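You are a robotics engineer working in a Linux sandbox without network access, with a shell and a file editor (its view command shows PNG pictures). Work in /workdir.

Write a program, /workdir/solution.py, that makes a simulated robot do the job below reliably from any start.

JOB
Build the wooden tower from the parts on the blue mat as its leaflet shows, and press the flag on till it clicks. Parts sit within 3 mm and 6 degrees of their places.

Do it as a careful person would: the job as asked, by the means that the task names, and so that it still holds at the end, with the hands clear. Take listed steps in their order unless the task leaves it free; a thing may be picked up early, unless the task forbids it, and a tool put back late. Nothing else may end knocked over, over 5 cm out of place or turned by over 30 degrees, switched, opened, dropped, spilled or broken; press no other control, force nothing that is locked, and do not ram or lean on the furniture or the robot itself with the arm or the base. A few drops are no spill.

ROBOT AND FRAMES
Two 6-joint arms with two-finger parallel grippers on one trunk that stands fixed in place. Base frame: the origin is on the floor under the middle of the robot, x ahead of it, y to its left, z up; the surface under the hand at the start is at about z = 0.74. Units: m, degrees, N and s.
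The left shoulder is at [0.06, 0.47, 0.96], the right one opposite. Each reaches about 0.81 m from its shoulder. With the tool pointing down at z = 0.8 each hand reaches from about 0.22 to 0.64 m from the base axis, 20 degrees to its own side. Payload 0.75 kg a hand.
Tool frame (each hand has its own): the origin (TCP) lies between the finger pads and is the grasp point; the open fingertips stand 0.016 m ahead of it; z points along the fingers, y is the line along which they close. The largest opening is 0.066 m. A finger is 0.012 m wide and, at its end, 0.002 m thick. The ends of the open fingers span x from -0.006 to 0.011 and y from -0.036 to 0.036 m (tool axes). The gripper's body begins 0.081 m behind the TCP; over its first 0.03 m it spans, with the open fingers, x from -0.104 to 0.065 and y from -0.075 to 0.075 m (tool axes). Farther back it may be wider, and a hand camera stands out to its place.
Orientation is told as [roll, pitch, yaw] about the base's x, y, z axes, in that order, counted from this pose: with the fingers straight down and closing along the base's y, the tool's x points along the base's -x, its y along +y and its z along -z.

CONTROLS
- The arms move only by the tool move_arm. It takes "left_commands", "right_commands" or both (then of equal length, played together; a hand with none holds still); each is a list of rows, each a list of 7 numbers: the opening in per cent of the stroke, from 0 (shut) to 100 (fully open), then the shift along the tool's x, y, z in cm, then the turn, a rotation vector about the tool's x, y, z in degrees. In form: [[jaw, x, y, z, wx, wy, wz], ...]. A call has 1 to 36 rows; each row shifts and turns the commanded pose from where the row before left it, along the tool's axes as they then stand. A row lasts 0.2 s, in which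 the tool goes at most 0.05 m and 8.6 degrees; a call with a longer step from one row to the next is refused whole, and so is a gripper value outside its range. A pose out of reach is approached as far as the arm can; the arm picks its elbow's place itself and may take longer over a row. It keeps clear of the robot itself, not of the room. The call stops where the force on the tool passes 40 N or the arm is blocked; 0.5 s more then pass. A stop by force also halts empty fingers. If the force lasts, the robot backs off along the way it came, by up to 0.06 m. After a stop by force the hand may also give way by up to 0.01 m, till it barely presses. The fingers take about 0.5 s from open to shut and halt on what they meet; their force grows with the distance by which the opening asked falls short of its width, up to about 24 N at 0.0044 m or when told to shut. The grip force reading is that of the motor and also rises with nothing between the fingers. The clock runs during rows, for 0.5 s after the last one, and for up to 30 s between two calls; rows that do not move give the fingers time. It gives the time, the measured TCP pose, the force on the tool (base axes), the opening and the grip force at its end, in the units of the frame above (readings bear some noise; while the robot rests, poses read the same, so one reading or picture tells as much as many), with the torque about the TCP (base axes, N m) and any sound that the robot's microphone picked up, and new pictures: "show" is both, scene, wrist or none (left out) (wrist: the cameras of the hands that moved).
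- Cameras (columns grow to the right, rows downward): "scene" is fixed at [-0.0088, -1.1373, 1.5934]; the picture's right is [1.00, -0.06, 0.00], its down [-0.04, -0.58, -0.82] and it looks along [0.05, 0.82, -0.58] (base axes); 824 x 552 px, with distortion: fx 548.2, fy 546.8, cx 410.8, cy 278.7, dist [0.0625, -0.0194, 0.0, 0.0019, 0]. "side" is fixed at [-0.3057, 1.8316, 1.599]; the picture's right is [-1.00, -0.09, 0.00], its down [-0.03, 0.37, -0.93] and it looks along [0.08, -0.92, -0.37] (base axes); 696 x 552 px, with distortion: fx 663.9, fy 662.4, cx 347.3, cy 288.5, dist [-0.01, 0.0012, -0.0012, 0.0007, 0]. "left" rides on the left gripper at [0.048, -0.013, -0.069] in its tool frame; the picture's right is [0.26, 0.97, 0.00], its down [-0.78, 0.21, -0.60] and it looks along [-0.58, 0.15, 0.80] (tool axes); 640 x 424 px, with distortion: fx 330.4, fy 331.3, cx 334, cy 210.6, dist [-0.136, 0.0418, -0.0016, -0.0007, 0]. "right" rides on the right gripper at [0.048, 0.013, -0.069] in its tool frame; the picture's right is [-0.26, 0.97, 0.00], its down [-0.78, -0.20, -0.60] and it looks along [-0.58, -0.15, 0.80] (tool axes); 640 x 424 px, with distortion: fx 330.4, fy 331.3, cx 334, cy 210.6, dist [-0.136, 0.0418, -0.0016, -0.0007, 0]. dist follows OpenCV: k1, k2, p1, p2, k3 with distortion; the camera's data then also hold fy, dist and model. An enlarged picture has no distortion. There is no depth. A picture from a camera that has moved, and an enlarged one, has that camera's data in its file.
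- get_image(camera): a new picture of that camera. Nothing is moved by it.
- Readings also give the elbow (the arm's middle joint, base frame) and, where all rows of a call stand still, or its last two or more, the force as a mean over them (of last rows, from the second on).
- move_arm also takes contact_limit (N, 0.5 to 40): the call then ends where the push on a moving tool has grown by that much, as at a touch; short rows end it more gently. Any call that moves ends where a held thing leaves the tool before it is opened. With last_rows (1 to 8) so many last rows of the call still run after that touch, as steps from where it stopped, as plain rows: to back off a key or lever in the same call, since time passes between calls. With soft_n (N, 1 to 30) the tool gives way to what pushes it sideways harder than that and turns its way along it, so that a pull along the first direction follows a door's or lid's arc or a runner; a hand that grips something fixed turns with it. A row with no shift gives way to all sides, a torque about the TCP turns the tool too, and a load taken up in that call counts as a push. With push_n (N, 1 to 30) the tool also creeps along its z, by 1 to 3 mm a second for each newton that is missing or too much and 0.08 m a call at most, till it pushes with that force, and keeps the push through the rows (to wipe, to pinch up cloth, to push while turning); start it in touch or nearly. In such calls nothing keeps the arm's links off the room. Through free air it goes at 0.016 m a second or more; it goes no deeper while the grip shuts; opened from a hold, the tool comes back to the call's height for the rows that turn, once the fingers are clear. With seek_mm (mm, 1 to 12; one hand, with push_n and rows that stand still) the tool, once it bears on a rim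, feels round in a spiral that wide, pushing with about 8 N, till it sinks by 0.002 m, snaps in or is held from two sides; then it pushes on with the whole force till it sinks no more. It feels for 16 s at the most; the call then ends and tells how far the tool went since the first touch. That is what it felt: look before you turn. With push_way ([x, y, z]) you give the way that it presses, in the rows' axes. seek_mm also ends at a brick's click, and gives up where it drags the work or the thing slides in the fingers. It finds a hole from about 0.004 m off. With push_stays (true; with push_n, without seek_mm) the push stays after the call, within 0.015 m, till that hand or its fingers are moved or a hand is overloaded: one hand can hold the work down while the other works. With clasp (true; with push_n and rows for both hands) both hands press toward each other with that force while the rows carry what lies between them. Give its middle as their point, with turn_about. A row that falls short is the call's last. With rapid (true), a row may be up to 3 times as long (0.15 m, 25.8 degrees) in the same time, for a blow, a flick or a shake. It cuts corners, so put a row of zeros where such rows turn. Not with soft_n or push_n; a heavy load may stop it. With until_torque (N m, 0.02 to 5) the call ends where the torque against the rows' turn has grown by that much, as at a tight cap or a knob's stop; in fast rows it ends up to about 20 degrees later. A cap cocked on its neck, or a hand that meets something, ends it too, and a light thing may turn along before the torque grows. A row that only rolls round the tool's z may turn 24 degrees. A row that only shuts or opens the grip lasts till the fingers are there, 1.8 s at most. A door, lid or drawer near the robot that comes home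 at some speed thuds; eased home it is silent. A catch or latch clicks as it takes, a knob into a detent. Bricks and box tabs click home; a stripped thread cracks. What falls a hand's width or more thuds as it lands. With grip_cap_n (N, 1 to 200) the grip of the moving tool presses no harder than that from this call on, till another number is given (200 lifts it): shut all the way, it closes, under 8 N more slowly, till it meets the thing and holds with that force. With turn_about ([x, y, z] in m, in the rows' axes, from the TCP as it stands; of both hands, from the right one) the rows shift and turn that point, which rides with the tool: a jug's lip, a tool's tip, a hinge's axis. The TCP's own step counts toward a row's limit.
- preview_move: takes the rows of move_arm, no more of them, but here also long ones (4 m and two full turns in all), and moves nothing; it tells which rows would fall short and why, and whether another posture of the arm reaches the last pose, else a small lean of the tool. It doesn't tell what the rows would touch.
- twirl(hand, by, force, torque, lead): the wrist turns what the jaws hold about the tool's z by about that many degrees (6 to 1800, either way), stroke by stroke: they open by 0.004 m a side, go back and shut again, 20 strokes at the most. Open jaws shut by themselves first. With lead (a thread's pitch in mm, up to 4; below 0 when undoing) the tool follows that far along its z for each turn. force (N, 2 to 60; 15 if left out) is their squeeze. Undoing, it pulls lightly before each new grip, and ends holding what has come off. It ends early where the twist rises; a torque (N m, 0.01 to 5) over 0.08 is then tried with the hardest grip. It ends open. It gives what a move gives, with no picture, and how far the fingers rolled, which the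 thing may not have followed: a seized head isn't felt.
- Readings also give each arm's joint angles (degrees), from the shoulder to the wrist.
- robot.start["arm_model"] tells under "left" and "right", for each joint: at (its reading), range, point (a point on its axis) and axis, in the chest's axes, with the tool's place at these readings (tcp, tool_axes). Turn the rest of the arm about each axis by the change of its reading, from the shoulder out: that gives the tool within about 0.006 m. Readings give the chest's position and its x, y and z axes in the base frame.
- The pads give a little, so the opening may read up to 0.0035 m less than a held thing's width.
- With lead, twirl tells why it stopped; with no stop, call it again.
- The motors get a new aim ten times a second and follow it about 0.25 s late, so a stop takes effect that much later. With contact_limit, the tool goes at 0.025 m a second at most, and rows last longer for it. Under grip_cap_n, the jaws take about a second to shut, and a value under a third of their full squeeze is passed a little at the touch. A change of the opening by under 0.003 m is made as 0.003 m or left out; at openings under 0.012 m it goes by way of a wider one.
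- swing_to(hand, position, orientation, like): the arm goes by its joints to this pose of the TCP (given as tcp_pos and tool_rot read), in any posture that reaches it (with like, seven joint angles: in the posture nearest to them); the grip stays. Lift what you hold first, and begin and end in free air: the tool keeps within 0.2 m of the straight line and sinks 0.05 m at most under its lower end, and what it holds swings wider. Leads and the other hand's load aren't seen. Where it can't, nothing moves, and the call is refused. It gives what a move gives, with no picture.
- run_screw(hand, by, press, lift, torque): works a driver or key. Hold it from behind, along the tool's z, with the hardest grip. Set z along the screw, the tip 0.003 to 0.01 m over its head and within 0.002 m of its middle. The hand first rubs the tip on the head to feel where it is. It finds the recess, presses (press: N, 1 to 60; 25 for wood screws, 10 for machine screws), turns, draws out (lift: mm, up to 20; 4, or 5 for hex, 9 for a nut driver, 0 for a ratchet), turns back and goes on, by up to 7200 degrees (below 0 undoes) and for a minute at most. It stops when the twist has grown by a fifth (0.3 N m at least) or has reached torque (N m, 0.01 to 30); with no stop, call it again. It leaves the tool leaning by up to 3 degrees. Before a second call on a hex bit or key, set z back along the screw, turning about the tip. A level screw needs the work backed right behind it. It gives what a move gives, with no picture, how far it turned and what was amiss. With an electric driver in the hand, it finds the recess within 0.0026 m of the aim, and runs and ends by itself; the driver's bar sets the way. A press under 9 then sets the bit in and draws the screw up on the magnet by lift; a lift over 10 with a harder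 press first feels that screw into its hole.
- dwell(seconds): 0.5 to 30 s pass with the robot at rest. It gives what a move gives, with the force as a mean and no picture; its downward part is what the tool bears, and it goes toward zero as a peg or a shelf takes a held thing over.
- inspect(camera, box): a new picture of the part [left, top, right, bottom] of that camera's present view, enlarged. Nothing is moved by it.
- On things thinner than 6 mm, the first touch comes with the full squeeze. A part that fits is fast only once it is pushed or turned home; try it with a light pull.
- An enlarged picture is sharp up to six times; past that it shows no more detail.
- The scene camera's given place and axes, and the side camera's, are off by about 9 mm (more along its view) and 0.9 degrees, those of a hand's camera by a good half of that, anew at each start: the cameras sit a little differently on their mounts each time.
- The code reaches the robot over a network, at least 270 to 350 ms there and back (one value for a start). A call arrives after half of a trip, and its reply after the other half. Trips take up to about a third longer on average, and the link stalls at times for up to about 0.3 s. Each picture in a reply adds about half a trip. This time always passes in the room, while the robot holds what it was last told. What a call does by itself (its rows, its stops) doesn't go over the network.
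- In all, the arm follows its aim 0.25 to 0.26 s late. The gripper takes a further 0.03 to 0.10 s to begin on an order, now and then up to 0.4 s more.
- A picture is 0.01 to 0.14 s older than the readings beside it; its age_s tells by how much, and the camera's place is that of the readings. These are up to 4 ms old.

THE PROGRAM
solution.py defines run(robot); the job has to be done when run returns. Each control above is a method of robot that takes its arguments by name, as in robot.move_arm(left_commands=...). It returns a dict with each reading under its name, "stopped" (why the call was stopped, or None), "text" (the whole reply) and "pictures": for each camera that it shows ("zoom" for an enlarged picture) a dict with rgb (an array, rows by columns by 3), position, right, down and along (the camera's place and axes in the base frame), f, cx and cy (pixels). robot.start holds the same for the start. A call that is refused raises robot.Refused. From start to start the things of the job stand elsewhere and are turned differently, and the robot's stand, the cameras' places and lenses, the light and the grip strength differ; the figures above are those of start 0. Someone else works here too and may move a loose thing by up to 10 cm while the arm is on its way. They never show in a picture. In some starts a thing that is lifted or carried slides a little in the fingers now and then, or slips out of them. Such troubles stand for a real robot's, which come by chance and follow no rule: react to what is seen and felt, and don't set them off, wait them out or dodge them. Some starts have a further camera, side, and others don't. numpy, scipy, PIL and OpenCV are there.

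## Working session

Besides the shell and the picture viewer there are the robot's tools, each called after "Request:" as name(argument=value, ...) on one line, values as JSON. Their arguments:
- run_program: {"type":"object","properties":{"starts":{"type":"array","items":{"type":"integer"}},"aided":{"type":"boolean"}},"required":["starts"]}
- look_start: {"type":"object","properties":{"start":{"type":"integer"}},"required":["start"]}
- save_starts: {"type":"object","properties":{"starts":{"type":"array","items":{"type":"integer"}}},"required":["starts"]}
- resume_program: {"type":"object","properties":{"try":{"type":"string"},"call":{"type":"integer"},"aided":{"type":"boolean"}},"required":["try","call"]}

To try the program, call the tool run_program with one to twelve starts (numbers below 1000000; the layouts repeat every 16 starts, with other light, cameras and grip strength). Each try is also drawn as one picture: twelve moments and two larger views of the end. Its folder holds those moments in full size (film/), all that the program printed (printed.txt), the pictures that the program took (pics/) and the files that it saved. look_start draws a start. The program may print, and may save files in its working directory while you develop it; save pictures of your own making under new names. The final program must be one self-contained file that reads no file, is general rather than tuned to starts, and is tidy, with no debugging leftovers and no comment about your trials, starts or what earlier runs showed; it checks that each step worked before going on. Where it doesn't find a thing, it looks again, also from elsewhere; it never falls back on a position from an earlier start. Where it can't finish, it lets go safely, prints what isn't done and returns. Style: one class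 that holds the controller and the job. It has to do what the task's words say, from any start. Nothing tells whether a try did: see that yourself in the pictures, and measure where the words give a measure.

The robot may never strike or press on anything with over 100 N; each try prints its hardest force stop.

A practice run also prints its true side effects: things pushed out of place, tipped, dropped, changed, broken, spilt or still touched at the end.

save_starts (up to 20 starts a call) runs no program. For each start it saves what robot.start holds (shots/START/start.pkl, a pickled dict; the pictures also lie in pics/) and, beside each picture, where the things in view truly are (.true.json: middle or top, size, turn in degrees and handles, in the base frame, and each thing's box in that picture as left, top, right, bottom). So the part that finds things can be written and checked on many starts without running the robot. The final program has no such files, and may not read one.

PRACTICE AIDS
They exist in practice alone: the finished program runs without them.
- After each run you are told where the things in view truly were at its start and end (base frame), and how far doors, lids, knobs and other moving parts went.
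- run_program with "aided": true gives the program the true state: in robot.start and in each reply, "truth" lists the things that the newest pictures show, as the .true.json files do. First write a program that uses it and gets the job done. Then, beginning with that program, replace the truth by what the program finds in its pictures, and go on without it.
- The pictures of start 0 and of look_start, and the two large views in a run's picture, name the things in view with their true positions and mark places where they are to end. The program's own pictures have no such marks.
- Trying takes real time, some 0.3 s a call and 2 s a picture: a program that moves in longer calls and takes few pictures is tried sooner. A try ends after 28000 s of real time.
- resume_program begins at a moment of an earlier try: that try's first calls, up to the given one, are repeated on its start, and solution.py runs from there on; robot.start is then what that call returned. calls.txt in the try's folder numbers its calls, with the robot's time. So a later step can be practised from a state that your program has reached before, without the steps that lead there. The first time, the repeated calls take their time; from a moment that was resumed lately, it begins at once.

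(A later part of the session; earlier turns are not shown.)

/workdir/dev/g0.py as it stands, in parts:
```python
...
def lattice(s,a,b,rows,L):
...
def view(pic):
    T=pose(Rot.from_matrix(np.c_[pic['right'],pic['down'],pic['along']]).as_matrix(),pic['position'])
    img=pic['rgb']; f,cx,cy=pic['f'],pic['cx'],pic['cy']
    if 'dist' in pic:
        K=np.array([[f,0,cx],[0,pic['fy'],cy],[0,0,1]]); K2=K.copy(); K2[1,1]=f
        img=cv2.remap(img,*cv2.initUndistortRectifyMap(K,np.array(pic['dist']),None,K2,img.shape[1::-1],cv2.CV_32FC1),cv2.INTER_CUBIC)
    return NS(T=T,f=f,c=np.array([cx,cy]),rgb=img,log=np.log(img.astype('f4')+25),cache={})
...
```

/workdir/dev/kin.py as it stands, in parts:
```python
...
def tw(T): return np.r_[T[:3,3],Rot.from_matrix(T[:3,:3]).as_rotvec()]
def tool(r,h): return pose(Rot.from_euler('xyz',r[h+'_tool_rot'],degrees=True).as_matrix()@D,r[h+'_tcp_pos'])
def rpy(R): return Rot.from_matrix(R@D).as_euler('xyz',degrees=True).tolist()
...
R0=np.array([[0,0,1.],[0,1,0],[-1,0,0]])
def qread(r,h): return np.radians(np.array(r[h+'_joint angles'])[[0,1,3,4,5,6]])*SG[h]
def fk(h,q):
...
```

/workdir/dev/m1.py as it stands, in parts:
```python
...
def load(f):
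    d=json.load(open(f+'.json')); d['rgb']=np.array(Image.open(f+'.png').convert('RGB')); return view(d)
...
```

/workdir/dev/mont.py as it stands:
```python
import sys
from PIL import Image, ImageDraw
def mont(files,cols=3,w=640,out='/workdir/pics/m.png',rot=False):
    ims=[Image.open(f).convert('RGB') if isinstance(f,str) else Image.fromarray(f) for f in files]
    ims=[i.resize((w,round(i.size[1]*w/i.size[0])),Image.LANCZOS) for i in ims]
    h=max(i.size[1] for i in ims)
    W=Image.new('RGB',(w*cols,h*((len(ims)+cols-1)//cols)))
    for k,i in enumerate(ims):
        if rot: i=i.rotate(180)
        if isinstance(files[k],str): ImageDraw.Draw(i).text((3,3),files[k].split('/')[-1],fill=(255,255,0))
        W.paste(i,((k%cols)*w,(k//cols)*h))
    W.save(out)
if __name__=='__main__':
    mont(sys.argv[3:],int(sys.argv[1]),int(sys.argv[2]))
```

```bash
cd /workdir; cat dev/k2.py; cat dev/gr2.py; time python3 dev/k2.py | tail -20
```

```text
from k0 import *
from scipy.optimize import least_squares
np.set_printoptions(suppress=True,linewidth=150,precision=2)
st=pickle.load(open('../shots/0/start.pkl','rb')); data=pickle.load(open('armdata.pkl','rb'))
tg={0:((0.533,-0.097),-84),1:((0.568,-0.262),-88),2:((0.531,-0.361),96),3:((0.36,-0.345),147),4:((0.374,-0.262),128),6:((0.339,-0.179),66),10:((0.487,0.033),90),11:((0.518,0.142),-22),13:((0.40,0.149),-16),14:((0.307,0.128),-170)}
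U=np.array([1000]*3+[57.3]*3)
for h in('right','left'):
    a=arm(st,h); dd=[d for d in data if d[3]==h and d[2] in tg]
    E=np.array([tw(inv(tool(d[4],h))@fk(a,joints(d[4],h)))*U for d in dd]); print(h,'fk-vs-read',E.mean(0),E.std(0))
    C=np.array([tw(inv(tool(d[4],h))@d[5])*U for d in dd]); print('cam in tool',C.mean(0),C.std(0)); X=ex(C.mean(0)/U)
    rows=[]
    for d in dd:
        p,y=tg[d[2]]; R=rz(np.radians(y)); W=pose(R,np.r_[p,.741]-R@(d[7]*[1,1,0])); rows.append((joints(d[4],h),W,d[6],d[7],d[5],grav(a,joints(d[4],h))))
        true=W@inv(d[6])@inv(X); e=tw(inv(tool(d[4],h))@true)*U; Rw=tool(d[4],h)[:3,:3]
        print('%2d %6s'%d[:2],np.degrees(joints(d[4],h)).round(0),'tool',e.round(1),'world',(Rw@e[:3]).round(1),(Rw@e[3:]).round(1))
    for mode in('X','q','qX','qXg'):
        def res(x):
            out=[]
            for q,W,T,c,V,g in rows:
                dq=x[:6]*('q' in mode)+x[12:18]*g*('g' in mode)
                P=V@inv(X)@inv(fk(a,q))@fk(a,q+dq)@X@ex(x[6:12]*('X' in mode))@T
                out.append(np.r_[(tf(P,c)-tf(W,c))*1000,Rot.from_matrix(P[:3,:3]@W[:3,:3].T).as_rotvec()*57.3*2])
            return np.r_[np.ravel(out),x*5]
        r=least_squares(res,np.zeros(18)); print(mode,r.fun[:-18].reshape(-1,6).std(0)/[1,1,1,2,2,2],np.degrees(r.x[:6]),r.x[6:12]*U,np.degrees(r.x[12:]))
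from k0 import *
from mont import mont
np.set_printoptions(suppress=True,linewidth=170,precision=2)
L=pickle.load(open('../runs/007_start0/log.pkl','rb'))
P=dict(xa=-3.5,xb=8.5,th=1.6,sa=-.3,sb=.25,si=.07,so=.42,gap=0,zt=16,sk=0,zk=0,ya=0)
def fing(P,w):
    s=new(); l=34
    for sg in(1,-1):
        y=w*500+P['gap']
        a=np.array([[P['xa'],y+P['ya'],P['zt']+P['zk']],[P['xb'],y,P['zt']],[P['xb'],y+P['th'],P['zt']],[P['xa'],y+P['th'],P['zt']+P['zk']]])
        b=a+l*np.array([[P['sa'],P['si']+P['sk'],-1],[P['sb'],P['si'],-1],[P['sb'],P['so'],-1],[P['sa'],P['so'],-1]])
        if sg<0: a,b=a[::-1]*[1,-1,1],b[::-1]*[1,-1,1]
        t=new(); loft(t,[b,a]); s.solids+=t.solids; s.segs+=t.segs[:4]+t.segs[8:]
    return s
G={}
for l in L:
    if l[0]=='own' and l[2]>0: v=view(l[4]['pictures']['zoom']); G.setdefault((0,l[1]),[]).append((v,l[3][l[1]+'_width']))
X0={}
for n in range(16):
    st=pickle.load(open(f'../shots/{n}/start.pkl','rb'))
    for h in('right','left'):
        v=view(st['pictures'][h]); G.setdefault((n,h),[]).append((v,st[h+'_width'])); X0[n,h]=inv(v.T)@tool(st,h)
T={}
for k,vs in G.items():
    v,w=vs[-1]; s=finish(fing(P,w),step=1); c=[]
    for i in range(12):
        t=move(X0[k],np.r_[np.random.randn(3)*.003,0,0,0],np.zeros(3)); t=shift(v,s,t,40,2)[0]; c.append(fit(v,s,t,[4,3,2,2,1.5],prior=(.01,.01,.01,.003,.003,.003)))
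    T[k]=max(c,key=lambda a:a[1])[0]
keys=[k for k in P if k not in('gap',)]; m=len(keys); N=m+6*len(G)
for sig in [5,4,3,3,2,2,2,1.5,1.5,1,1,1,1]:
    H=np.zeros((N,N)); b=np.zeros(N); H[:m,:m]=np.diag([1/(.05 if k[0]=='s' else 1)**2 for k in keys]); q=[]
    for j,(k,vs) in enumerate(G.items()):
        a=m+6*j
        for v,w in vs:
            s=finish(fing(P,w),step=1); dP=np.stack([(finish(fing({**P,x:P[x]+1e-3},w),s.counts).P-s.P)/1e-3 for x in keys],-1)
            i=visible(s,inv(T[k])[:3,3]); X,uv,n,g,ok=geom(v,s,T[k],i); off,st=peaks(v,uv,n,s.K[i],3*sig,1.2)
            d,wt=assign(off,st,0*ok,sig); q.append((wt*ok).sum()/ok.sum()); wt=wt*ok/sig**2*.3
            J=np.zeros((len(i),N)); J[:,:m]=np.einsum('ij,ijk->ik',g@T[k][:3,:3],dP[i]); J[:,a:a+6]=np.c_[g,np.cross(X,g)]
            H+=(J.T*wt)@J; b+=(J.T*wt)@d
        W=1/np.array([.003]*3+[.005]*3)**2; H[a:a+6,a:a+6]+=np.diag(W); b[a:a+6]-=W*tw(T[k]@inv(X0[k]))
    x=np.linalg.solve(H,b)
    for k,d in zip(keys,x): P[k]+=d
    for j,k in enumerate(G): T[k]=move(T[k],x[m+6*j:m+6*j+6],np.zeros(3))
print({k:(round(P[k],3).item(),round(e,3).item()) for k,e in zip(keys,np.sqrt(np.diag(np.linalg.inv(H))))}); print(np.array(q))
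E=np.array([tw(T[k]@inv(X0[k]))*([1000]*3+[57.3]*3) for k in G]); print(E[:6]); print(E.mean(0),E.std(0))
print([ (k,tw(inv(X0[k])).round(4)) for k in list(G)[:6]])
for h in('right','left'): print(tw(inv(T[0,h]))[:3]*1000)
mont([draw(v,finish(fing(P,w),step=1.5),T[k]) for k,(v,w) in (((0,'right'),G[0,'right'][0]),((0,'left'),G[0,'left'][3]))],2,800)Traceback (most recent call last):
  File "/workdir/dev/k2.py", line 4, in <module>
    st=pickle.load(open('../shots/0/start.pkl','rb')); data=pickle.load(open('armdata.pkl','rb'))
                   ~~~~^^^^^^^^^^^^^^^^^^^^^^^^^^^^^
FileNotFoundError: [Errno 2] No such file or directory: '../shots/0/start.pkl'

real	0m0.652s
user	0m0.618s
sys	0m0.105s
```

```bash
mkdir -p /workdir/src; cd /workdir
cat > src/a_base.py <<'E'
"""Builds the wooden tower on the blue mat, guided by the two hand cameras.

Lengths are in millimetres and angles in radians, except in the calls to the robot.
A pose is a 4 x 4 matrix. A part's own origin lies in the middle of its foot.
"""
import itertools
from types import SimpleNamespace as Record

import cv2
import numpy as np
from scipy.optimize import least_squares
from scipy.spatial import ConvexHull
from scipy.spatial.transform import Rotation

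DEG = np.pi / 180
X, Y, Z = np.eye(3)
HANDS = ("left", "right")

# ---------------------------------------------------------------- poses


def unit(v):
    return v / (np.linalg.norm(v, axis=-1, keepdims=True) + 1e-12)


def pose(position=(0, 0, 0), turn=(0, 0, 0)):
    """Poses from positions and rotation vectors."""
    position, turn = np.asarray(position, float), np.asarray(turn, float)
    out = np.zeros(np.broadcast_shapes(position.shape, turn.shape)[:-1] + (4, 4))
    turned = Rotation.from_rotvec(turn.reshape(-1, 3)).as_matrix()
    out[..., :3, :3] = turned.reshape(turn.shape + (3,))
    out[..., :3, 3] = position
    out[..., 3, 3] = 1
    return out


def spin(axis, angle):
    return pose(turn=np.multiply.outer(angle, axis))


def inv(t):
    return np.linalg.inv(t)


def apply(t, points):
    return points @ np.swapaxes(t[..., :3, :3], -1, -2) + t[..., None, :3, 3]


def rotvec(t):
    turned = t[..., :3, :3]
    return Rotation.from_matrix(turned.reshape(-1, 3, 3)).as_rotvec().reshape(turned.shape[:-1])


def offset(start, end, point=(0, 0, 0)):
    """Shift of a body's point and the body's turn between two poses, in the outer axes."""
    return np.concatenate([((end - start) @ np.r_[point, 1])[..., :3], rotvec(end @ inv(start))], -1)


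def nudge(t, step, point=(0, 0, 0)):
    """The pose that lies by the given offset from t."""
    step, centre = np.asarray(step, float), (t @ np.r_[point, 1])[..., :3]
    return pose(centre + step[..., :3], step[..., 3:]) @ pose(-centre) @ t


def heading(t):
    return np.arctan2(t[..., 1, 0] - t[..., 0, 1], t[..., 0, 0] + t[..., 1, 1])


def grid(*axes):
    return np.stack(np.meshgrid(*axes, indexing="ij"), -1).reshape(-1, len(axes)).astype(float)


# ---------------------------------------------------------------- arm geometry

SHOULDER = {"left": np.array([60, 470, 960.0]), "right": np.array([60, -470, 960.0])}
JOINT_SIGN = {"left": np.array([-1, 1, 1, -1, 1, -1]), "right": np.ones(6)}
UPPER_ARM, FOREARM, HAND_LENGTH = np.array([60, 0, 300.0]), 300.0, 200.0
JOINT_LOW = np.array([-120, -70, 27, -125, 14, -170]) * DEG
JOINT_HIGH = np.array([120, 68, 160, 125, 121, 170]) * DEG
POINTING_DOWN = spin(Y, np.pi)


def arm_poses(hand, q):
    """Poses of the elbow, the wrist and the tool at the joint angles q."""
    q = np.moveaxis(q, -1, 0)
    elbow = pose(SHOULDER[hand]) @ spin(Z, q[0]) @ spin(Y, q[1]) @ pose(UPPER_ARM)
    wrist = elbow @ spin(Y, q[2] - np.pi / 2) @ pose(FOREARM * X) @ spin(X, q[3])
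    return elbow, wrist, wrist @ spin(Y, q[4]) @ spin(X, q[5]) @ pose(HAND_LENGTH * X, np.pi / 2 * Y)


def forward(hand, q):
    return arm_poses(hand, q)[2]


def jacobian(hand, q):
    return offset(forward(hand, q), forward(hand, q + 1e-6 * np.eye(6))).T / 1e-6


def backward(hand, tool):
    """Joint angles for tool poses, with the elbow up; the arm stretches toward what is too far."""
    x, y, z = np.moveaxis(tool[..., :3, 3] - HAND_LENGTH * tool[..., :3, 2] - SHOULDER[hand], -1, 0)
    upper, crank = np.linalg.norm(UPPER_ARM), np.arctan2(UPPER_ARM[0], UPPER_ARM[2])
    bend = np.arccos(np.clip((x * x + y * y + z * z - upper ** 2 - FOREARM ** 2) / (2 * upper * FOREARM), -1, 1))
    waist, elbow = np.arctan2(y, x), bend + crank
    lift = np.arctan2(np.hypot(x, y), z) - np.arctan2(FOREARM * np.sin(bend), upper + FOREARM * np.cos(bend)) - crank
    m = spin(Y, np.pi / 2 - lift - elbow) @ spin(Z, -waist) @ tool @ spin(Y, -np.pi / 2)
    return np.stack([waist, lift, elbow, np.arctan2(m[..., 1, 0], -m[..., 2, 0]),
                     np.arccos(np.clip(m[..., 0, 0], -1, 1)), np.arctan2(m[..., 0, 1], m[..., 0, 2])], -1)


def joint_room(q):
    """How far the joint nearest to an end of its working range is from it."""
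    return np.minimum(q - JOINT_LOW, JOINT_HIGH - q).min(-1)


def read_tool(reading, hand):
    turn = Rotation.from_euler("xyz", reading[hand + "_tool_rot"], degrees=True).as_rotvec()
    return pose(np.array(reading[hand + "_tcp_pos"]) * 1000, turn) @ POINTING_DOWN


def read_joints(reading, hand):
    """The joint readings, refined by the tool's position, which is read more finely."""
    q = np.delete(reading[hand + "_joint angles"], 2) * DEG * JOINT_SIGN[hand]
    weight = np.array([10, 10, 10, 1200, 1200, 1200.0])
    slope = jacobian(hand, q) * weight[:, None]
    miss = offset(forward(hand, q), read_tool(reading, hand)) * weight
    return q + np.linalg.solve(slope.T @ slope + 1e6 * np.eye(6), slope.T @ miss)


E
python3 - <<'E'
exec(open('src/a_base.py').read())
import pickle
np.set_printoptions(precision=2,suppress=True,linewidth=200)
for n in range(16):
    st=pickle.load(open(f'shots/{n}/start.pkl','rb'))
    print(n,[ (offset(forward(h,read_joints(st,h)),read_tool(st,h))*[1,1,1,57,57,57], abs(backward(h,forward(h,read_joints(st,h)))-read_joints(st,h)).max()<1e-9) for h in HANDS], st['chest position'],st['left_tcp_pos'],st['right_tcp_pos'])
print({k:(v if k!='rgb' else v.shape) for k,v in st['pictures']['left'].items()})
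E
```

```text
0 [(array([-0.08,  0.07, -0.  , -0.  , -0.06, -0.01]), np.True_), (array([-0.08, -0.07, -0.02,  0.05, -0.06, -0.04]), np.True_)] [0.0001, -0.0001, 0.9601] [0.3976, 0.2331, 1.0124] [0.3351, -0.1096, 1.0117]
1 [(array([-0.03, -0.06, -0.02,  0.02, -0.04,  0.02]), np.True_), (array([-0.02, -0.04,  0.03, -0.02, -0.02, -0.01]), np.True_)] [-0.0, -0.0001, 0.9599] [0.3273, 0.7146, 1.0116] [0.3735, -0.1861, 0.9726]
2 [(array([-0.1 ,  0.03,  0.01,  0.02, -0.04,  0.04]), np.True_), (array([-0.06, -0.03, -0.01, -0.02, -0.06, -0.04]), np.True_)] [-0.0, -0.0, 0.9601] [0.3506, 0.2277, 1.0124] [0.3332, -0.116, 0.999]
3 [(array([-0.06,  0.02,  0.01, -0.01, -0.  ,  0.02]), np.True_), (array([-0.02, -0.02,  0.05, -0.03, -0.01, -0.  ]), np.True_)] [-0.0, 0.0001, 0.96] [0.3441, 0.0757, 0.9767] [0.375, -0.1835, 0.9697]
4 [(array([-0.02, -0.01,  0.02,  0.01, -0.01,  0.03]), np.True_), (array([-0.06, -0.06, -0.02,  0.03, -0.07, -0.01]), np.True_)] [-0.0001, -0.0001, 0.9601] [0.4457, 0.3753, 0.9959] [0.3433, -0.0755, 1.0169]
5 [(array([-0.06,  0.07, -0.03, -0.04, -0.07, -0.  ]), np.True_), (array([-0.02, -0.04,  0.03,  0.  , -0.04, -0.02]), np.True_)] [-0.0002, -0.0001, 0.96] [0.3298, 0.1273, 1.019] [0.335, -0.1093, 0.974]
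6 [(array([-0.01,  0.03,  0.02, -0.  , -0.01, -0.  ]), np.True_), (array([-0.09, -0.06,  0.  ,  0.01, -0.04, -0.04]), np.True_)] [-0.0, -0.0001, 0.9599] [0.2789, 0.0764, 1.0625] [0.3176, -0.154, 1.0568]
7 [(array([-0.05,  0.  ,  0.01,  0.02, -0.02,  0.01]), np.True_), (array([-0.01, -0.04,  0.03, -0.01,  0.  ,  0.  ]), np.True_)] [-0.0001, 0.0001, 0.96] [0.3838, 0.276, 1.015] [0.2819, -0.0593, 1.0673]
8 [(array([-0.06,  0.06, -0.  , -0.05, -0.03,  0.01]), np.True_), (array([-0.06, -0.07, -0.03,  0.03, -0.08, -0.02]), np.True_)] [-0.0, 0.0, 0.9601] [0.3349, 0.1113, 1.0185] [0.3578, -0.2155, 1.0307]
9 [(array([-0.01,  0.01,  0.02,  0.04, -0.01,  0.03]), np.True_), (array([-0.09, -0.09, -0.04,  0.05, -0.07, -0.03]), np.True_)] [0.0001, -0.0001, 0.9601] [0.3723, 0.1903, 1.0116] [0.3262, -0.1339, 1.0293]
10 [(array([-0.03,  0.02,  0.01,  0.02, -0.05,  0.03]), np.True_), (array([-0.03, -0.06,  0.03, -0.01,  0.  , -0.01]), np.True_)] [-0.0003, -0.0001, 0.96] [0.34, 0.0943, 1.0217] [0.3715, -0.1908, 1.0256]
11 [(array([-0.02,  0.04,  0.02,  0.  , -0.02,  0.02]), np.True_), (array([-0.06, -0.07, -0.  ,  0.01, -0.03, -0.02]), np.True_)] [0.0001, -0.0, 0.96] [0.2649, 0.1186, 1.0747] [0.3841, -0.1609, 0.9714]
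12 [(array([-0.06, -0.  ,  0.02,  0.03, -0.02,  0.01]), np.True_), (array([-0.03, -0.06, -0.01,  0.04, -0.04,  0.01]), np.True_)] [-0.0001, -0.0001, 0.9601] [0.4261, 0.3597, 1.0778] [0.3471, -0.0567, 1.0001]
13 [(array([-0.07,  0.03,  0.01, -0.  , -0.04,  0.01]), np.True_), (array([-0.06, -0.04, -0.02,  0.04, -0.04, -0.04]), np.True_)] [0.0002, 0.0002, 0.96] [0.3556, 0.2199, 0.9842] [0.3377, -0.1008, 1.0201]
14 [(array([-0.04,  0.11, -0.02, -0.06, -0.02, -0.01]), np.True_), (array([-0.06, -0.02, -0.01,  0.01, -0.04, -0.05]), np.True_)] [0.0002, 0.0, 0.96] [0.2744, 0.0925, 1.0525] [0.3333, -0.1168, 1.0436]
15 [(array([-0.06,  0.08,  0.  , -0.03, -0.02,  0.01]), np.True_), (array([-0.08, -0.03, -0.01,  0.01, -0.05, -0.01]), np.True_)] [0.0001, 0.0002, 0.9598] [0.2832, 0.0585, 1.0632] [0.39, -0.2754, 0.985]
{'position': array([0.24, 0.04, 1.13]), 'right': array([-0.25,  0.97,  0.02]), 'down': array([0.78, 0.19, 0.59]), 'along': array([ 0.57,  0.17, -0.8 ]), 'f': 330.4, 'cx': 334.0, 'cy': 210.6, 'fy': 331.3, 'dist': array([-0.14,  0.04, -0.  , -0.  ,  0.  ]), 'model': 'radial', 'age_s': 0.016, 'rgb': (424, 640, 3)}
```

```bash
cd /workdir; cat > src/b_shapes.py <<'E'
# ---------------------------------------------------------------- shapes
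#
# A piece is a pair of lists: convex solids, each given by its corners, and edges,
# each given by its two ends, the normals of the faces on either side, and its kind.

CREASE, PRINTED, OUTLINE = range(3)


def square(width, z, x=0, y=0, depth=None):
    half = np.array([width, depth or width]) / 2
    return np.c_[np.array([[-1, -1], [1, -1], [1, 1], [-1, 1]]) * half + [x, y], np.full(4, z)]


def circle(diameter, z, sides=24):
    angle = np.arange(sides) * 2 * np.pi / sides
    return np.c_[diameter / 2 * np.cos(angle), diameter / 2 * np.sin(angle), np.full(sides, z)]


def loft(*rings, hole=False, stands=False, smooth=()):
    """The solid, or the hole, that a stack of rings spans."""
    solids, edges, faces = [], [], [np.tile(Z if stands or hole else -Z, (len(rings[0]), 1))]
    for low, high in zip(rings, rings[1:]):
        normal = unit(np.cross(np.roll(low + high, -1, 0) - low - high, high - low)) * (-1 if hole else 1)
        faces.append(normal)
        solids += [] if hole else [np.r_[low, high]]
        edges += zip(low, high, normal, np.roll(normal, 1, 0), itertools.repeat(OUTLINE if len(low) > 4 else CREASE))
    faces.append(np.tile(Z, (len(rings[0]), 1)))
    for k, ring in enumerate(rings):
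        kind = OUTLINE if k in smooth else CREASE
        edges += zip(ring, np.roll(ring, -1, 0), faces[k], faces[k + 1], itertools.repeat(kind))
    return solids, edges


def plate(width, bottom, top, holes=()):
    """A square plate with holes, each given as x, y, width and depth."""
    solids, edges = [], loft(square(width, bottom), square(width, top), stands=bottom > 0)[1]
    for x, y, w, d in holes:
        edges += loft(square(w, bottom, x, y, d), square(w, top, x, y, d), hole=True)[1]
    cuts = np.unique([-width / 2, width / 2] + [x + side * w / 2 for x, _, w, _ in holes for side in (-1, 1)])
    for x0, x1 in zip(cuts, cuts[1:]):
        gaps = [y + side * d / 2 for x, y, w, d in holes for side in (-1, 1) if abs(x0 + x1 - 2 * x) < w]
        ends = sorted(gaps + [-width / 2, width / 2])
        solids += [grid((x0, x1), span, (bottom, top)) for span in zip(ends[::2], ends[1::2])]
    return solids, edges


def corner_holes(distance, width):
    return [(x, y, width, width) for x, y in grid((-distance, distance), (-distance, distance))]


def peg(width, z, height, bevel, at=0):
    return loft(square(width, z, at, at), square(width, z + height - bevel, at, at),
                square(width - 2 * bevel, z + height, at, at), stands=True)


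def truss(foot, foot_height, top, height, lean, rows):
    """A leg or a shaft: an upright foot under a tapering body with a printed lattice."""
    low, high = square(foot, foot_height), square(top, height, lean, lean)
    solids, edges = loft(square(foot, 0), low, high)
    levels = np.linspace(0.011, 0.985, rows + 1)[:, None]
    for k in range(4):
        normal = unit(np.cross(low[k] - low[k - 1], high[k] - low[k]))
        a, b = (low[i] + levels * (high[i] - low[i]) for i in (k - 1, k))
        a, b = a + 0.052 * (b - a), b + 0.052 * (a - b)
        lines = [*zip(a[:-1], b[1:]), *zip(b[:-1], a[1:]), *zip(a[1:-1], b[1:-1])]
        edges += [(p, q, normal, normal, PRINTED) for p, q in lines]
    return solids, edges


def arch(outer, inner, spring, outer_rise, inner_rise, thickness):
    angle, side = np.linspace(0, np.pi, 11), thickness / 2 * Y
    curves = [np.r_[[r * X], np.c_[r * np.cos(angle), 0 * angle, spring + rise * np.sin(angle)], [-r * X]]
              for r, rise in ((outer, outer_rise), (inner, inner_rise))]
    edges = [(curves[0][k] + s, curves[1][k] + s, -Z, unit(s), CREASE) for k in (0, -1) for s in (side, -side)]
    for curve, sign in zip(curves, (1, -1)):
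        normal = np.r_[[-Z], sign * unit(np.cross(Y, np.diff(curve, axis=0))), [-Z]]
        for k, point in enumerate(curve):
            edges.append((point - side, point + side, normal[k], normal[k + 1], OUTLINE if point[2] else CREASE))
            edges += [(curve[k - 1] + s, point + s, normal[k], unit(s), CREASE) for s in (side, -side) if k]
    blocks = [np.r_[curves[0][k:k + 2], curves[1][k:k + 2]] for k in range(len(angle) + 1)]
    return [np.r_[block + side, block - side] for block in blocks], edges


def cloth(near, far, bottom, top):
    """The flag's three upright stripes."""
    lines = [([x, 0, bottom], [x, 0, top]) for x in np.linspace(near, far, 4)[1:]]
    lines += [([near, 0, z], [far, 0, z]) for z in (bottom, top)]
    return [grid((near, far), (-0.3, 0.3), (bottom, top))], [
        (p + 0.3 * n, q + 0.3 * n, n, n, CREASE) for p, q in lines for n in (Y, -Y)]


def finger(side):
    """One finger of the shut gripper, in the tool's axes. Only the edges near its tip are matched."""
    def section(z, x0, x1, y0, y1):
        return square(x1 - x0, z, (x0 + x1) / 2, side * (y0 + y1) / 2, y1 - y0)

    tip, middle = section(15.8, -1.4, 8.4, 0, 1.74), section(-18.2, -13.6, 14.9, 3.6, 17.5)
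    knee, root = section(-52, -28, 29, 5, 26), section(-72, -24, 22, 5, 26)
    solids, edges = loft(middle, tip)
    return solids + [np.r_[middle, knee], np.r_[knee, root]], edges[:4] + edges[8:]


def make_shape(*pieces, spacing=2.0):
    """Samples the edges of the pieces and keeps the bounding planes of their solids."""
    solids = [solid for piece in pieces for solid in piece[0]]
    start, end, first, second, kind = map(np.array, zip(*(edge for piece in pieces for edge in piece[1])))
    counts = np.maximum(1, np.round(np.linalg.norm(end - start, axis=1) / spacing)).astype(int)
    edge = np.repeat(np.arange(len(counts)), counts)
    share = np.concatenate([(np.arange(count) + 0.5) / count for count in counts])[:, None]
    planes = [np.unique(ConvexHull(solid).equations.round(5), axis=0) for solid in solids]
    corners = np.concatenate(solids)
    centre = (corners.min(0) + corners.max(0)) / 2
    return Record(points=start[edge] + share * (end - start)[edge], along=unit(end - start)[edge],
                  normals=np.array([first[edge], second[edge]]), kind=kind[edge], solids=solids,
                  planes=np.array([np.resize(p, (max(map(len, planes)), 4)) for p in planes]),
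                  corners=corners, centre=centre, radius=np.linalg.norm(corners - centre, axis=1).max())


BASE_SLOTS = [(60, 0, 13, 55), (-60, 0, 13, 55), (0, 60, 55, 13), (0, -60, 55, 13)]
DECK_WELL = [(0, 0, 26, 26)]
SHAPES = {
    "base": make_shape(plate(150, 0, 8), plate(150, 8, 14, corner_holes(49, 33) + BASE_SLOTS), spacing=4),
    "large leg": make_shape(truss(32, 15.5, 22.2, 60, 14.6, 3), peg(8, 60, 6.1, 1.9, 14.6)),
    "arch": make_shape(arch(27, 17.15, 16.2, 27.15, 19.5, 12)),
    "large deck": make_shape(plate(100, 0, 7, corner_holes(34.4, 10) + DECK_WELL),
                             plate(96, 7, 12, corner_holes(27, 21) + DECK_WELL), spacing=3),
    "small leg": make_shape(truss(20, 13.4, 14.1, 46, 8.73, 3), peg(7, 46, 6.1, 1.9, 8.73)),
    "small deck": make_shape(plate(58, 0, 7, corner_holes(18.3, 8.8)), plate(54, 7, 12, [(0, 0, 35, 35)])),
    "wide shaft": make_shape(truss(34, 13.4, 26.1, 42, 0, 2), peg(12, 42, 8.1, 1.45)),
    "middle shaft": make_shape(truss(26, 9, 20.3, 38.3, 0, 3), peg(9.1, 38.3, 8.1, 1.45)),
    "narrow shaft": make_shape(truss(20, 9, 16.2, 34.3, 0, 3), peg(7.1, 34.3, 8.1, 1.45)),
    "cabin": make_shape(loft(square(26, 0), square(26, 12)), peg(7.1, 12, 7.1, 1.24), spacing=1.5),
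    "dome": make_shape(loft(circle(19, 0), circle(19, 9.8), circle(17.1, 13.9), circle(12, 17), smooth=(1, 2)),
                       loft(circle(5, 17, 12), circle(5, 22, 12), circle(3.2, 23, 12), stands=True), spacing=1.2),
    "flag": make_shape(loft(circle(14, 0), circle(14, 10.2)), cloth(1, 19.5, 23.4, 35.5),
                       loft(circle(1.7, 10.2, 8), circle(1.7, 36.4, 8), stands=True), spacing=1.2),
}
FINGERS = {side: make_shape(finger(side), spacing=1) for side in (-1, 1)}


def fingers_at(tool, opening):
    return [(FINGERS[side], tool @ pose(side * opening / 2 * Y)) for side in (-1, 1)]


E
cat > src/c_vision.py <<'E'
# ---------------------------------------------------------------- matching shapes to pictures
#
# A body is a pair of a shape and its pose. A spread holds the standard deviations
# of a pose: three of the shape's centre and three of its turn, in the base's axes.


def make_view(picture, camera, cover=()):
    """A picture without distortion, the camera's pose, and the bodies that hide things in it."""
    rgb, focal, middle = picture["rgb"], picture["f"], np.array([picture["cx"], picture["cy"]])
    if "dist" in picture:
        lens, ideal = (np.array([[focal, 0, middle[0]], [0, fy, middle[1]], [0, 0, 1]]) for fy in (picture["fy"], focal))
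        maps = cv2.initUndistortRectifyMap(lens, np.array(picture["dist"]), None, ideal, rgb.shape[1::-1], cv2.CV_32FC1)
        rgb = cv2.remap(rgb, *maps, cv2.INTER_CUBIC)
    return Record(rgb=rgb.astype("f4"), focal=focal, middle=middle, size=np.array(rgb.shape[1::-1]),
                  camera=camera, eye=camera[:3, 3], cover=list(cover), filtered={})


def project(view, points):
    """Pixels of points, and the points in the camera's axes."""
    local = (points - view.eye) @ view.camera[:3, :3]
    return local[..., :2] / np.maximum(local[..., 2:], 1) * view.focal + view.middle, local


def in_picture(view, pixels, margin=4):
    return ((pixels > margin) & (pixels < view.size - 1 - margin)).all(-1)


def pixels_per_mm(view, point):
    return view.focal / max(project(view, point)[1][2], 20)


def silhouette(view, bodies):
    mask = np.zeros(view.rgb.shape[:2], np.uint8)
    for shape, at in bodies:
        for solid in shape.solids:
            pixels = project(view, apply(at, solid))[0].clip(-9000, 9000)
            cv2.fillConvexPoly(mask, cv2.convexHull(pixels.round().astype(np.int32)), 1)
    return mask


def hidden(points, eye, bodies):
    """Which of the points the bodies hide from the eye."""
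    out = np.zeros(len(points), bool)
    for shape, at in bodies:
        back = inv(at)
        start = apply(back, points)
        ray = unit(apply(back, eye[None]) - start)
        near = np.flatnonzero(~out & (np.linalg.norm(np.cross(shape.centre - start, ray), axis=1) < shape.radius))
        normals = np.swapaxes(shape.planes[..., :3], 1, 2)
        height = (start[near] + 0.5 * ray[near]) @ normals + shape.planes[:, None, :, 3] + 0.02
        rate = ray[near] @ normals + 1e-9
        reach = -height / rate
        out[near] = (np.where(rate < 0, reach, 0).max(2).clip(0) < np.where(rate > 0, reach, 1e4).min(2)).any(0)
    return out


def facing(shape, at, eye):
    """Indices of the edge points that would show if nothing stood before them."""
    first, second = (shape.normals * unit(apply(inv(at), eye[None]) - shape.points)).sum(2)
    return np.flatnonzero(np.select([shape.kind == PRINTED, shape.kind == OUTLINE],
                                    [first > 0.22, first * second < 0], np.maximum(first, second) > 0.02))


def edge_points(view, bodies, cover=None):
    """The edge points of the bodies in the picture; with a cover, only those that nothing hides."""
    points, along, kind = [], [], []
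    for shape, at in bodies:
        index = facing(shape, at, view.eye)
        points.append(apply(at, shape.points[index]))
        along.append(shape.along[index] @ at[:3, :3].T)
        kind.append(shape.kind[index])
    points, along, kind = map(np.concatenate, (points, along, kind))
    if cover is not None:
        keep = in_picture(view, project(view, points)[0])
        keep[keep] = ~hidden(points[keep], view.eye, bodies + cover)
        points, along, kind = points[keep], along[keep], kind[keep]
    pixels, local = project(view, points)
    run = (project(view, points + 0.01 * along)[0] - pixels) / 0.01
    normal, scale = unit(run[:, ::-1] * [1, -1]), view.focal / np.maximum(local[:, 2:], 1)
    slope = (np.c_[normal, -(normal * (pixels - view.middle)).sum(1) / view.focal] * scale) @ view.camera[:3, :3].T
    return Record(points=points, pixels=pixels, normal=normal, slope=slope, printed=kind == PRINTED,
                  weight=np.minimum(1, np.linalg.norm(run, axis=1) / scale[:, 0]))


def derivatives(view, blur):
    """The colours' two slopes and the brightness's three curvatures, relative to the light nearby."""
    if blur not in view.filtered:
        smooth = cv2.GaussianBlur(view.rgb, (0, 0), blur)
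        light = cv2.blur(smooth, (int(4 * blur) * 2 + 1,) * 2) + 25
        grey = smooth[..., :2].mean(2)
        bends = np.dstack([cv2.Sobel(grey, -1, *order, scale=blur ** 2 / 4) for order in ((2, 0), (1, 1), (0, 2))])
        view.filtered[blur] = [cv2.Sobel(smooth, -1, *order, scale=blur / 8) / light for order in ((1, 0), (0, 1))]
        view.filtered[blur].append(bends / light[..., :2].mean(2, keepdims=True))
    return view.filtered[blur]


def edge_offers(view, edges, reach):
    """For each edge point, the offsets and strengths of the best like-running edges of the picture near it."""
    blur = 1.2 if reach < 12 else 2.4
    steps = np.arange(-int(2 * reach / blur) - 1, int(2 * reach / blur) + 2) * blur / 2
    normal = edges.normal[:, None, None]
    taps = (edges.pixels[:, None, None] + steps[:, None, None] * normal
            + np.array([[-2], [0], [2]]) * blur * normal[..., ::-1] * [1, -1])
    gx, gy, bend = (cv2.remap(layer, taps.astype("f4").reshape(len(taps), -1, 2), None, cv2.INTER_LINEAR)
                    .reshape(len(taps), -1, 3, 3).mean(2) for layer in derivatives(view, blur))
    a, b = edges.normal.T[..., None]
    xx, xy, yy = np.moveaxis(bend, 2, 0)
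    printed = edges.printed[:, None]
    across = np.where(printed, xx * a * a + 2 * xy * a * b + yy * b * b,
                      np.linalg.norm(gx * a[..., None] + gy * b[..., None], axis=2))
    astray = np.where(printed, abs(xx * b * b - 2 * xy * a * b + yy * a * a) + abs((yy - xx) * a * b + xy * (a * a - b * b)),
                      np.linalg.norm(gy * a[..., None] - gx * b[..., None], axis=2))
    before, here, after = across[:, :-2], across[:, 1:-1], across[:, 2:]
    peak = (here > before) & (here >= after)
    offsets = steps[1:-1] + peak * blur / 4 * (before - after) / np.minimum(before + after - 2 * here, -1e-9)
    strength = np.maximum(across - 1.5 * astray, 0)[:, 1:-1] * peak
    strength = strength ** 2 / (strength ** 2 + 0.02 ** 2) * np.sqrt(strength / (strength.max(1, keepdims=True) + 1e-9))
    best = np.argsort(-strength, 1)[:, :4]
    return np.take_along_axis(offsets, best, 1), np.take_along_axis(strength, best, 1)


def agree(offsets, strength, expected, width):
    """The offset that each edge point most likely has, and the belief that it has been found at all."""
    belief = strength * np.exp(-0.5 * ((offsets - expected[:, None]) / width) ** 2)
    total = belief.sum(1)
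    return (belief * offsets).sum(1) / (total + 1e-9), total / (total + 0.15)


def fit(view, shape, guess, spread, widths=(3, 2, 1.4, 1, 1), start=None, cover=(), attached=()):
    """Lays a shape's edges, and those of the bodies attached to it, onto the picture's.

    The result holds the pose, the share of the visible edges that were found (score),
    the number of visible edge points (seen) and the weight of the evidence (information).
    """
    at, prior = guess if start is None else start, np.diag(np.asarray(spread, float) ** -2)
    for width in widths:
        edges = edge_points(view, [(shape, at)] + [(s, at @ t) for s, t in attached], view.cover + list(cover))
        if len(edges.points) < 8:
            return Record(pose=at, score=0.0, seen=0, information=0 * prior)
        offers = edge_offers(view, edges, 3 * width)
        slope = np.c_[edges.slope, np.cross(edges.points - apply(at, shape.centre[None]), edges.slope)]
        pull, step = prior @ offset(at, guess, shape.centre), np.zeros(6)
        for _ in range(5):
            offsets, belief = agree(*offers, slope @ step, width)
            weighted = slope.T * belief * edges.weight * 0.4 / width ** 2
            step = np.linalg.solve(weighted @ slope + prior, weighted @ offsets + pull)
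        at = nudge(at, step, shape.centre)
    score = np.average(agree(*offers, slope @ step, 1.0)[1], weights=edges.weight)
    return Record(pose=at, score=score, seen=len(slope), information=weighted @ slope)


def edge_likeness(view, slack):
    """For eight directions, how much each pixel looks like lying within slack of such an edge."""
    if ("likeness", slack) not in view.filtered:
        gx, gy, _ = derivatives(view, 1.2)
        covered = cv2.dilate(silhouette(view, view.cover), np.ones((9, 9))) > 0
        layers = []
        for a, b in zip(np.cos(np.arange(8) * np.pi / 8).tolist(), np.sin(np.arange(8) * np.pi / 8).tolist()):
            edge = (np.linalg.norm(gx * a + gy * b, axis=2) - 2 * np.linalg.norm(gy * a - gx * b, axis=2)).clip(0) ** 2
            edge = cv2.dilate(edge / (edge + 0.03 ** 2), cv2.getStructuringElement(cv2.MORPH_ELLIPSE, (slack | 1,) * 2))
            layers.append(np.where(covered, 0.2, cv2.GaussianBlur(edge, (0, 0), slack / 2.5)))
        view.filtered["likeness", slack] = np.pad(layers, ((0, 0), (1, 1), (1, 1)), constant_values=0.2)
    return view.filtered["likeness", slack]


def rate(view, bodies, shifts, slack, cover=None):
    """A quick score of the bodies for each of many small shifts."""
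    edges = edge_points(view, bodies, cover)
    if not len(edges.points):
        return np.zeros(len(shifts))
    some = np.linspace(0, len(edges.points) - 1, min(90, len(edges.points))).astype(int)
    layers = edge_likeness(view, slack)
    layer = np.round(np.arctan2(*edges.normal[some].T[::-1]) * 8 / np.pi).astype(int) % 8
    x, y, z = (project(view, edges.points[some])[1].T[:, None].astype("f4")
               + (shifts @ view.camera[:3, :3]).T[..., None].astype("f4"))
    column, row = ((v / z * float(view.focal) + float(mid + 1.5)).astype(np.int32).clip(0, size + 1)
                   for v, mid, size in zip((x, y), view.middle, view.size))
    return layers[layer, row, column].mean(1)


def search(view, shape, guess, spread, cover=(), attached=(), tries=3):
    """Like fit, for a guess that may be too far off for the nearest edges to be the right ones."""
    scale = pixels_per_mm(view, apply(guess, shape.centre[None])[0])
    pitch = np.clip(max(spread[:3]) / 3, 3 / scale, 10 / scale)

    def around(deviations, step):
        steps = grid(*(np.arange(-n, n + 1) for n in (2.5 * np.array(deviations) / step).astype(int))) * step
        steps = steps[np.linalg.norm(steps / deviations, axis=1) < 2.8]
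        return steps, 0.005 * ((steps / deviations) ** 2).sum(1)

    (shifts, shift_cost), found = around(spread[:3], pitch), []
    for turn, turn_cost in zip(*around(spread[3:], max(2 * pitch / shape.radius, max(spread[3:]) / 4))):
        at = nudge(guess, np.r_[0, 0, 0, turn], shape.centre)
        scores = rate(view, [(shape, at)] + [(s, at @ t) for s, t in attached], shifts,
                      int(np.ceil(pitch * scale / 2) * 2 - 1), list(cover) or None) - shift_cost - turn_cost
        found += [(scores[k], pose(shifts[k]) @ at) for k in np.argsort(-scores)[:tries]]
    starts = [guess] + [at for _, at in sorted(found, key=lambda entry: -entry[0])[:tries]]
    widths = np.geomspace(max(2.0, 0.5 * pitch * scale), 1, 5)
    return max((fit(view, shape, guess, spread, widths, at, cover, attached) for at in starts), key=lambda f: f.score)


E
cat > dev/lib.py <<'E'
import sys,glob,pickle,json,time,os
sys.path.insert(0,'/workdir/dev')
for _f in sorted(glob.glob('/workdir/src/[a-y]_*.py')): exec(compile(open(_f).read(),_f,'exec'))
from mont import mont
np.set_printoptions(precision=2,suppress=True,linewidth=200)
U=np.array([1,1,1,1/DEG,1/DEG,1/DEG])
def draw(v,bodies,img=None,k=1,cover=(),col=None):
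    img=cv2.resize(v.rgb,None,fx=k,fy=k,interpolation=cv2.INTER_CUBIC).clip(0,255).astype('u1') if img is None else img
    e=edge_points(v,list(bodies),list(cover))
    for p,a,K in zip((e.pixels+.5)*k-.5,e.normal,e.printed):
        t=np.array([a[1],-a[0]])*1.5
        cv2.line(img,tuple(((p-t)*16).astype(int)),tuple(((p+t)*16).astype(int)),col or [(0,255,255),(255,0,0)][int(K)],1,cv2.LINE_AA,4)
    return img
def campose(p):
    T=np.eye(4); T[:3,:3]=Rotation.from_matrix(np.c_[p['right'],p['down'],p['along']]).as_matrix(); T[:3,3]=np.array(p['position'])*1000; return T
E
cat > dev/t1.py <<'E'
from lib import *
ims=[];E=[]
for n in range(16):
    st=pickle.load(open(f'/workdir/shots/{n}/start.pkl','rb'))
    for h in HANDS:
        t=time.time(); p=st['pictures'][h]; tool=read_tool(st,h); w=st[h+'_width']*1000
        v=make_view(p,inv(tool)@campose(p))
        f=search(v,FINGERS[1],pose(w/2*Y),[3,3,3,.007,.007,.007],attached=[(FINGERS[-1],pose(-w*Y))],tries=5)
        T=f.pose@pose(-w/2*Y); E.append(offset(np.eye(4),T)*U); print(n,h,round(f.score,2),f.seen,E[-1],round(time.time()-t,2))
        if n<4: ims.append(draw(v,fingers_at(T,w)))
print(np.mean(E,0),np.std(E,0))
mont(ims,3,560)
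E
python3 dev/t1.py
```

```text
0 left 0.82 242 [ 0.67 -4.83  0.02 -0.05  0.24  0.49] 0.22
0 right 0.83 242 [-2.41 -3.6  -0.39  0.06  0.11  0.39] 0.19
1 left 0.82 242 [-2.49  1.39 -6.21  0.24  0.26  0.35] 0.18
1 right 0.83 242 [-1.67 -2.49  7.82  0.19 -0.13 -0.2 ] 0.18
2 left 0.82 242 [-1.8  -1.86 -0.45 -0.06 -0.07 -0.27] 0.18
2 right 0.82 242 [-1.61  2.17  9.98  0.19  0.29 -0.7 ] 0.19
3 left 0.78 242 [ 5.44 -0.47 -0.38  0.21  0.21 -0.35] 0.17
3 right 0.78 242 [-7.08  0.91  9.37 -0.11  0.11 -0.62] 0.18
4 left 0.84 242 [-5.   -3.8  -5.1  -0.45  0.06  0.02] 0.18
4 right 0.81 242 [ 4.72 -2.29 -4.71  0.55  0.23 -0.14] 0.19
5 left 0.82 242 [-0.27  0.53 -6.16 -0.41 -0.48  0.46] 0.18
5 right 0.83 242 [-2.34 -0.08 -4.65  0.42  0.54 -0.22] 0.18
6 left 0.81 242 [ 1.34 -3.61  3.9   0.2  -0.08  0.18] 0.18
6 right 0.6 242 [-7.66 -3.98 -2.55 -0.05  0.17  0.09] 0.18
7 left 0.82 242 [ 7.17  3.11 -0.36  0.02 -0.07  0.07] 0.18
7 right 0.8 237 [  4.94  -0.17 -10.57   0.24   0.25  -0.03] 0.19
8 left 0.81 242 [-2.79  0.22 -0.24 -0.25  0.15  0.2 ] 0.18
8 right 0.8 242 [-0.52 -0.3   4.62  0.02  0.29  0.15] 0.19
9 left 0.82 242 [ 3.39 -0.06 -5.71 -0.29 -0.08  0.51] 0.18
9 right 0.81 242 [ 7.1  -1.78 -0.78  0.12 -0.1  -0.09] 0.19
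10 left 0.8 242 [ 5.73 -7.71  1.98  0.87  0.15 -0.08] 0.18
10 right 0.81 242 [-5.89 -0.59  5.34  0.05 -0.14 -0.12] 0.19
11 left 0.84 242 [ 7.36  0.25 -3.94 -0.    0.13 -0.15] 0.18
11 right 0.81 242 [-0.6  -1.99 -3.54 -0.34 -0.18  0.33] 0.19
12 left 0.63 242 [-7.52 -2.84 -0.67 -0.24  0.13  1.76] 0.18
12 right 0.8 242 [ 2.48 -0.03 -0.07  0.18 -0.4   0.12] 0.19
13 left 0.83 242 [-0.12  1.43 -3.22 -0.26  0.05  0.68] 0.18
13 right 0.81 242 [-1.99 -1.93  5.91 -0.03 -0.57  0.05] 0.19
14 left 0.83 239 [ 5.25 -5.04 -7.12 -0.18 -0.45  0.79] 0.19
14 right 0.81 242 [-5.4  -2.11  6.3   0.33  0.03 -0.27] 0.2
15 left 0.82 241 [ 6.33  3.17 -6.15  0.    0.13  0.28] 0.19
15 right 0.81 241 [ 2.8   3.5  -0.76 -0.13 -0.38  0.13] 0.2
[ 0.24 -1.09 -0.58  0.03  0.01  0.12] [4.51 2.54 5.02 0.28 0.25 0.45]
```

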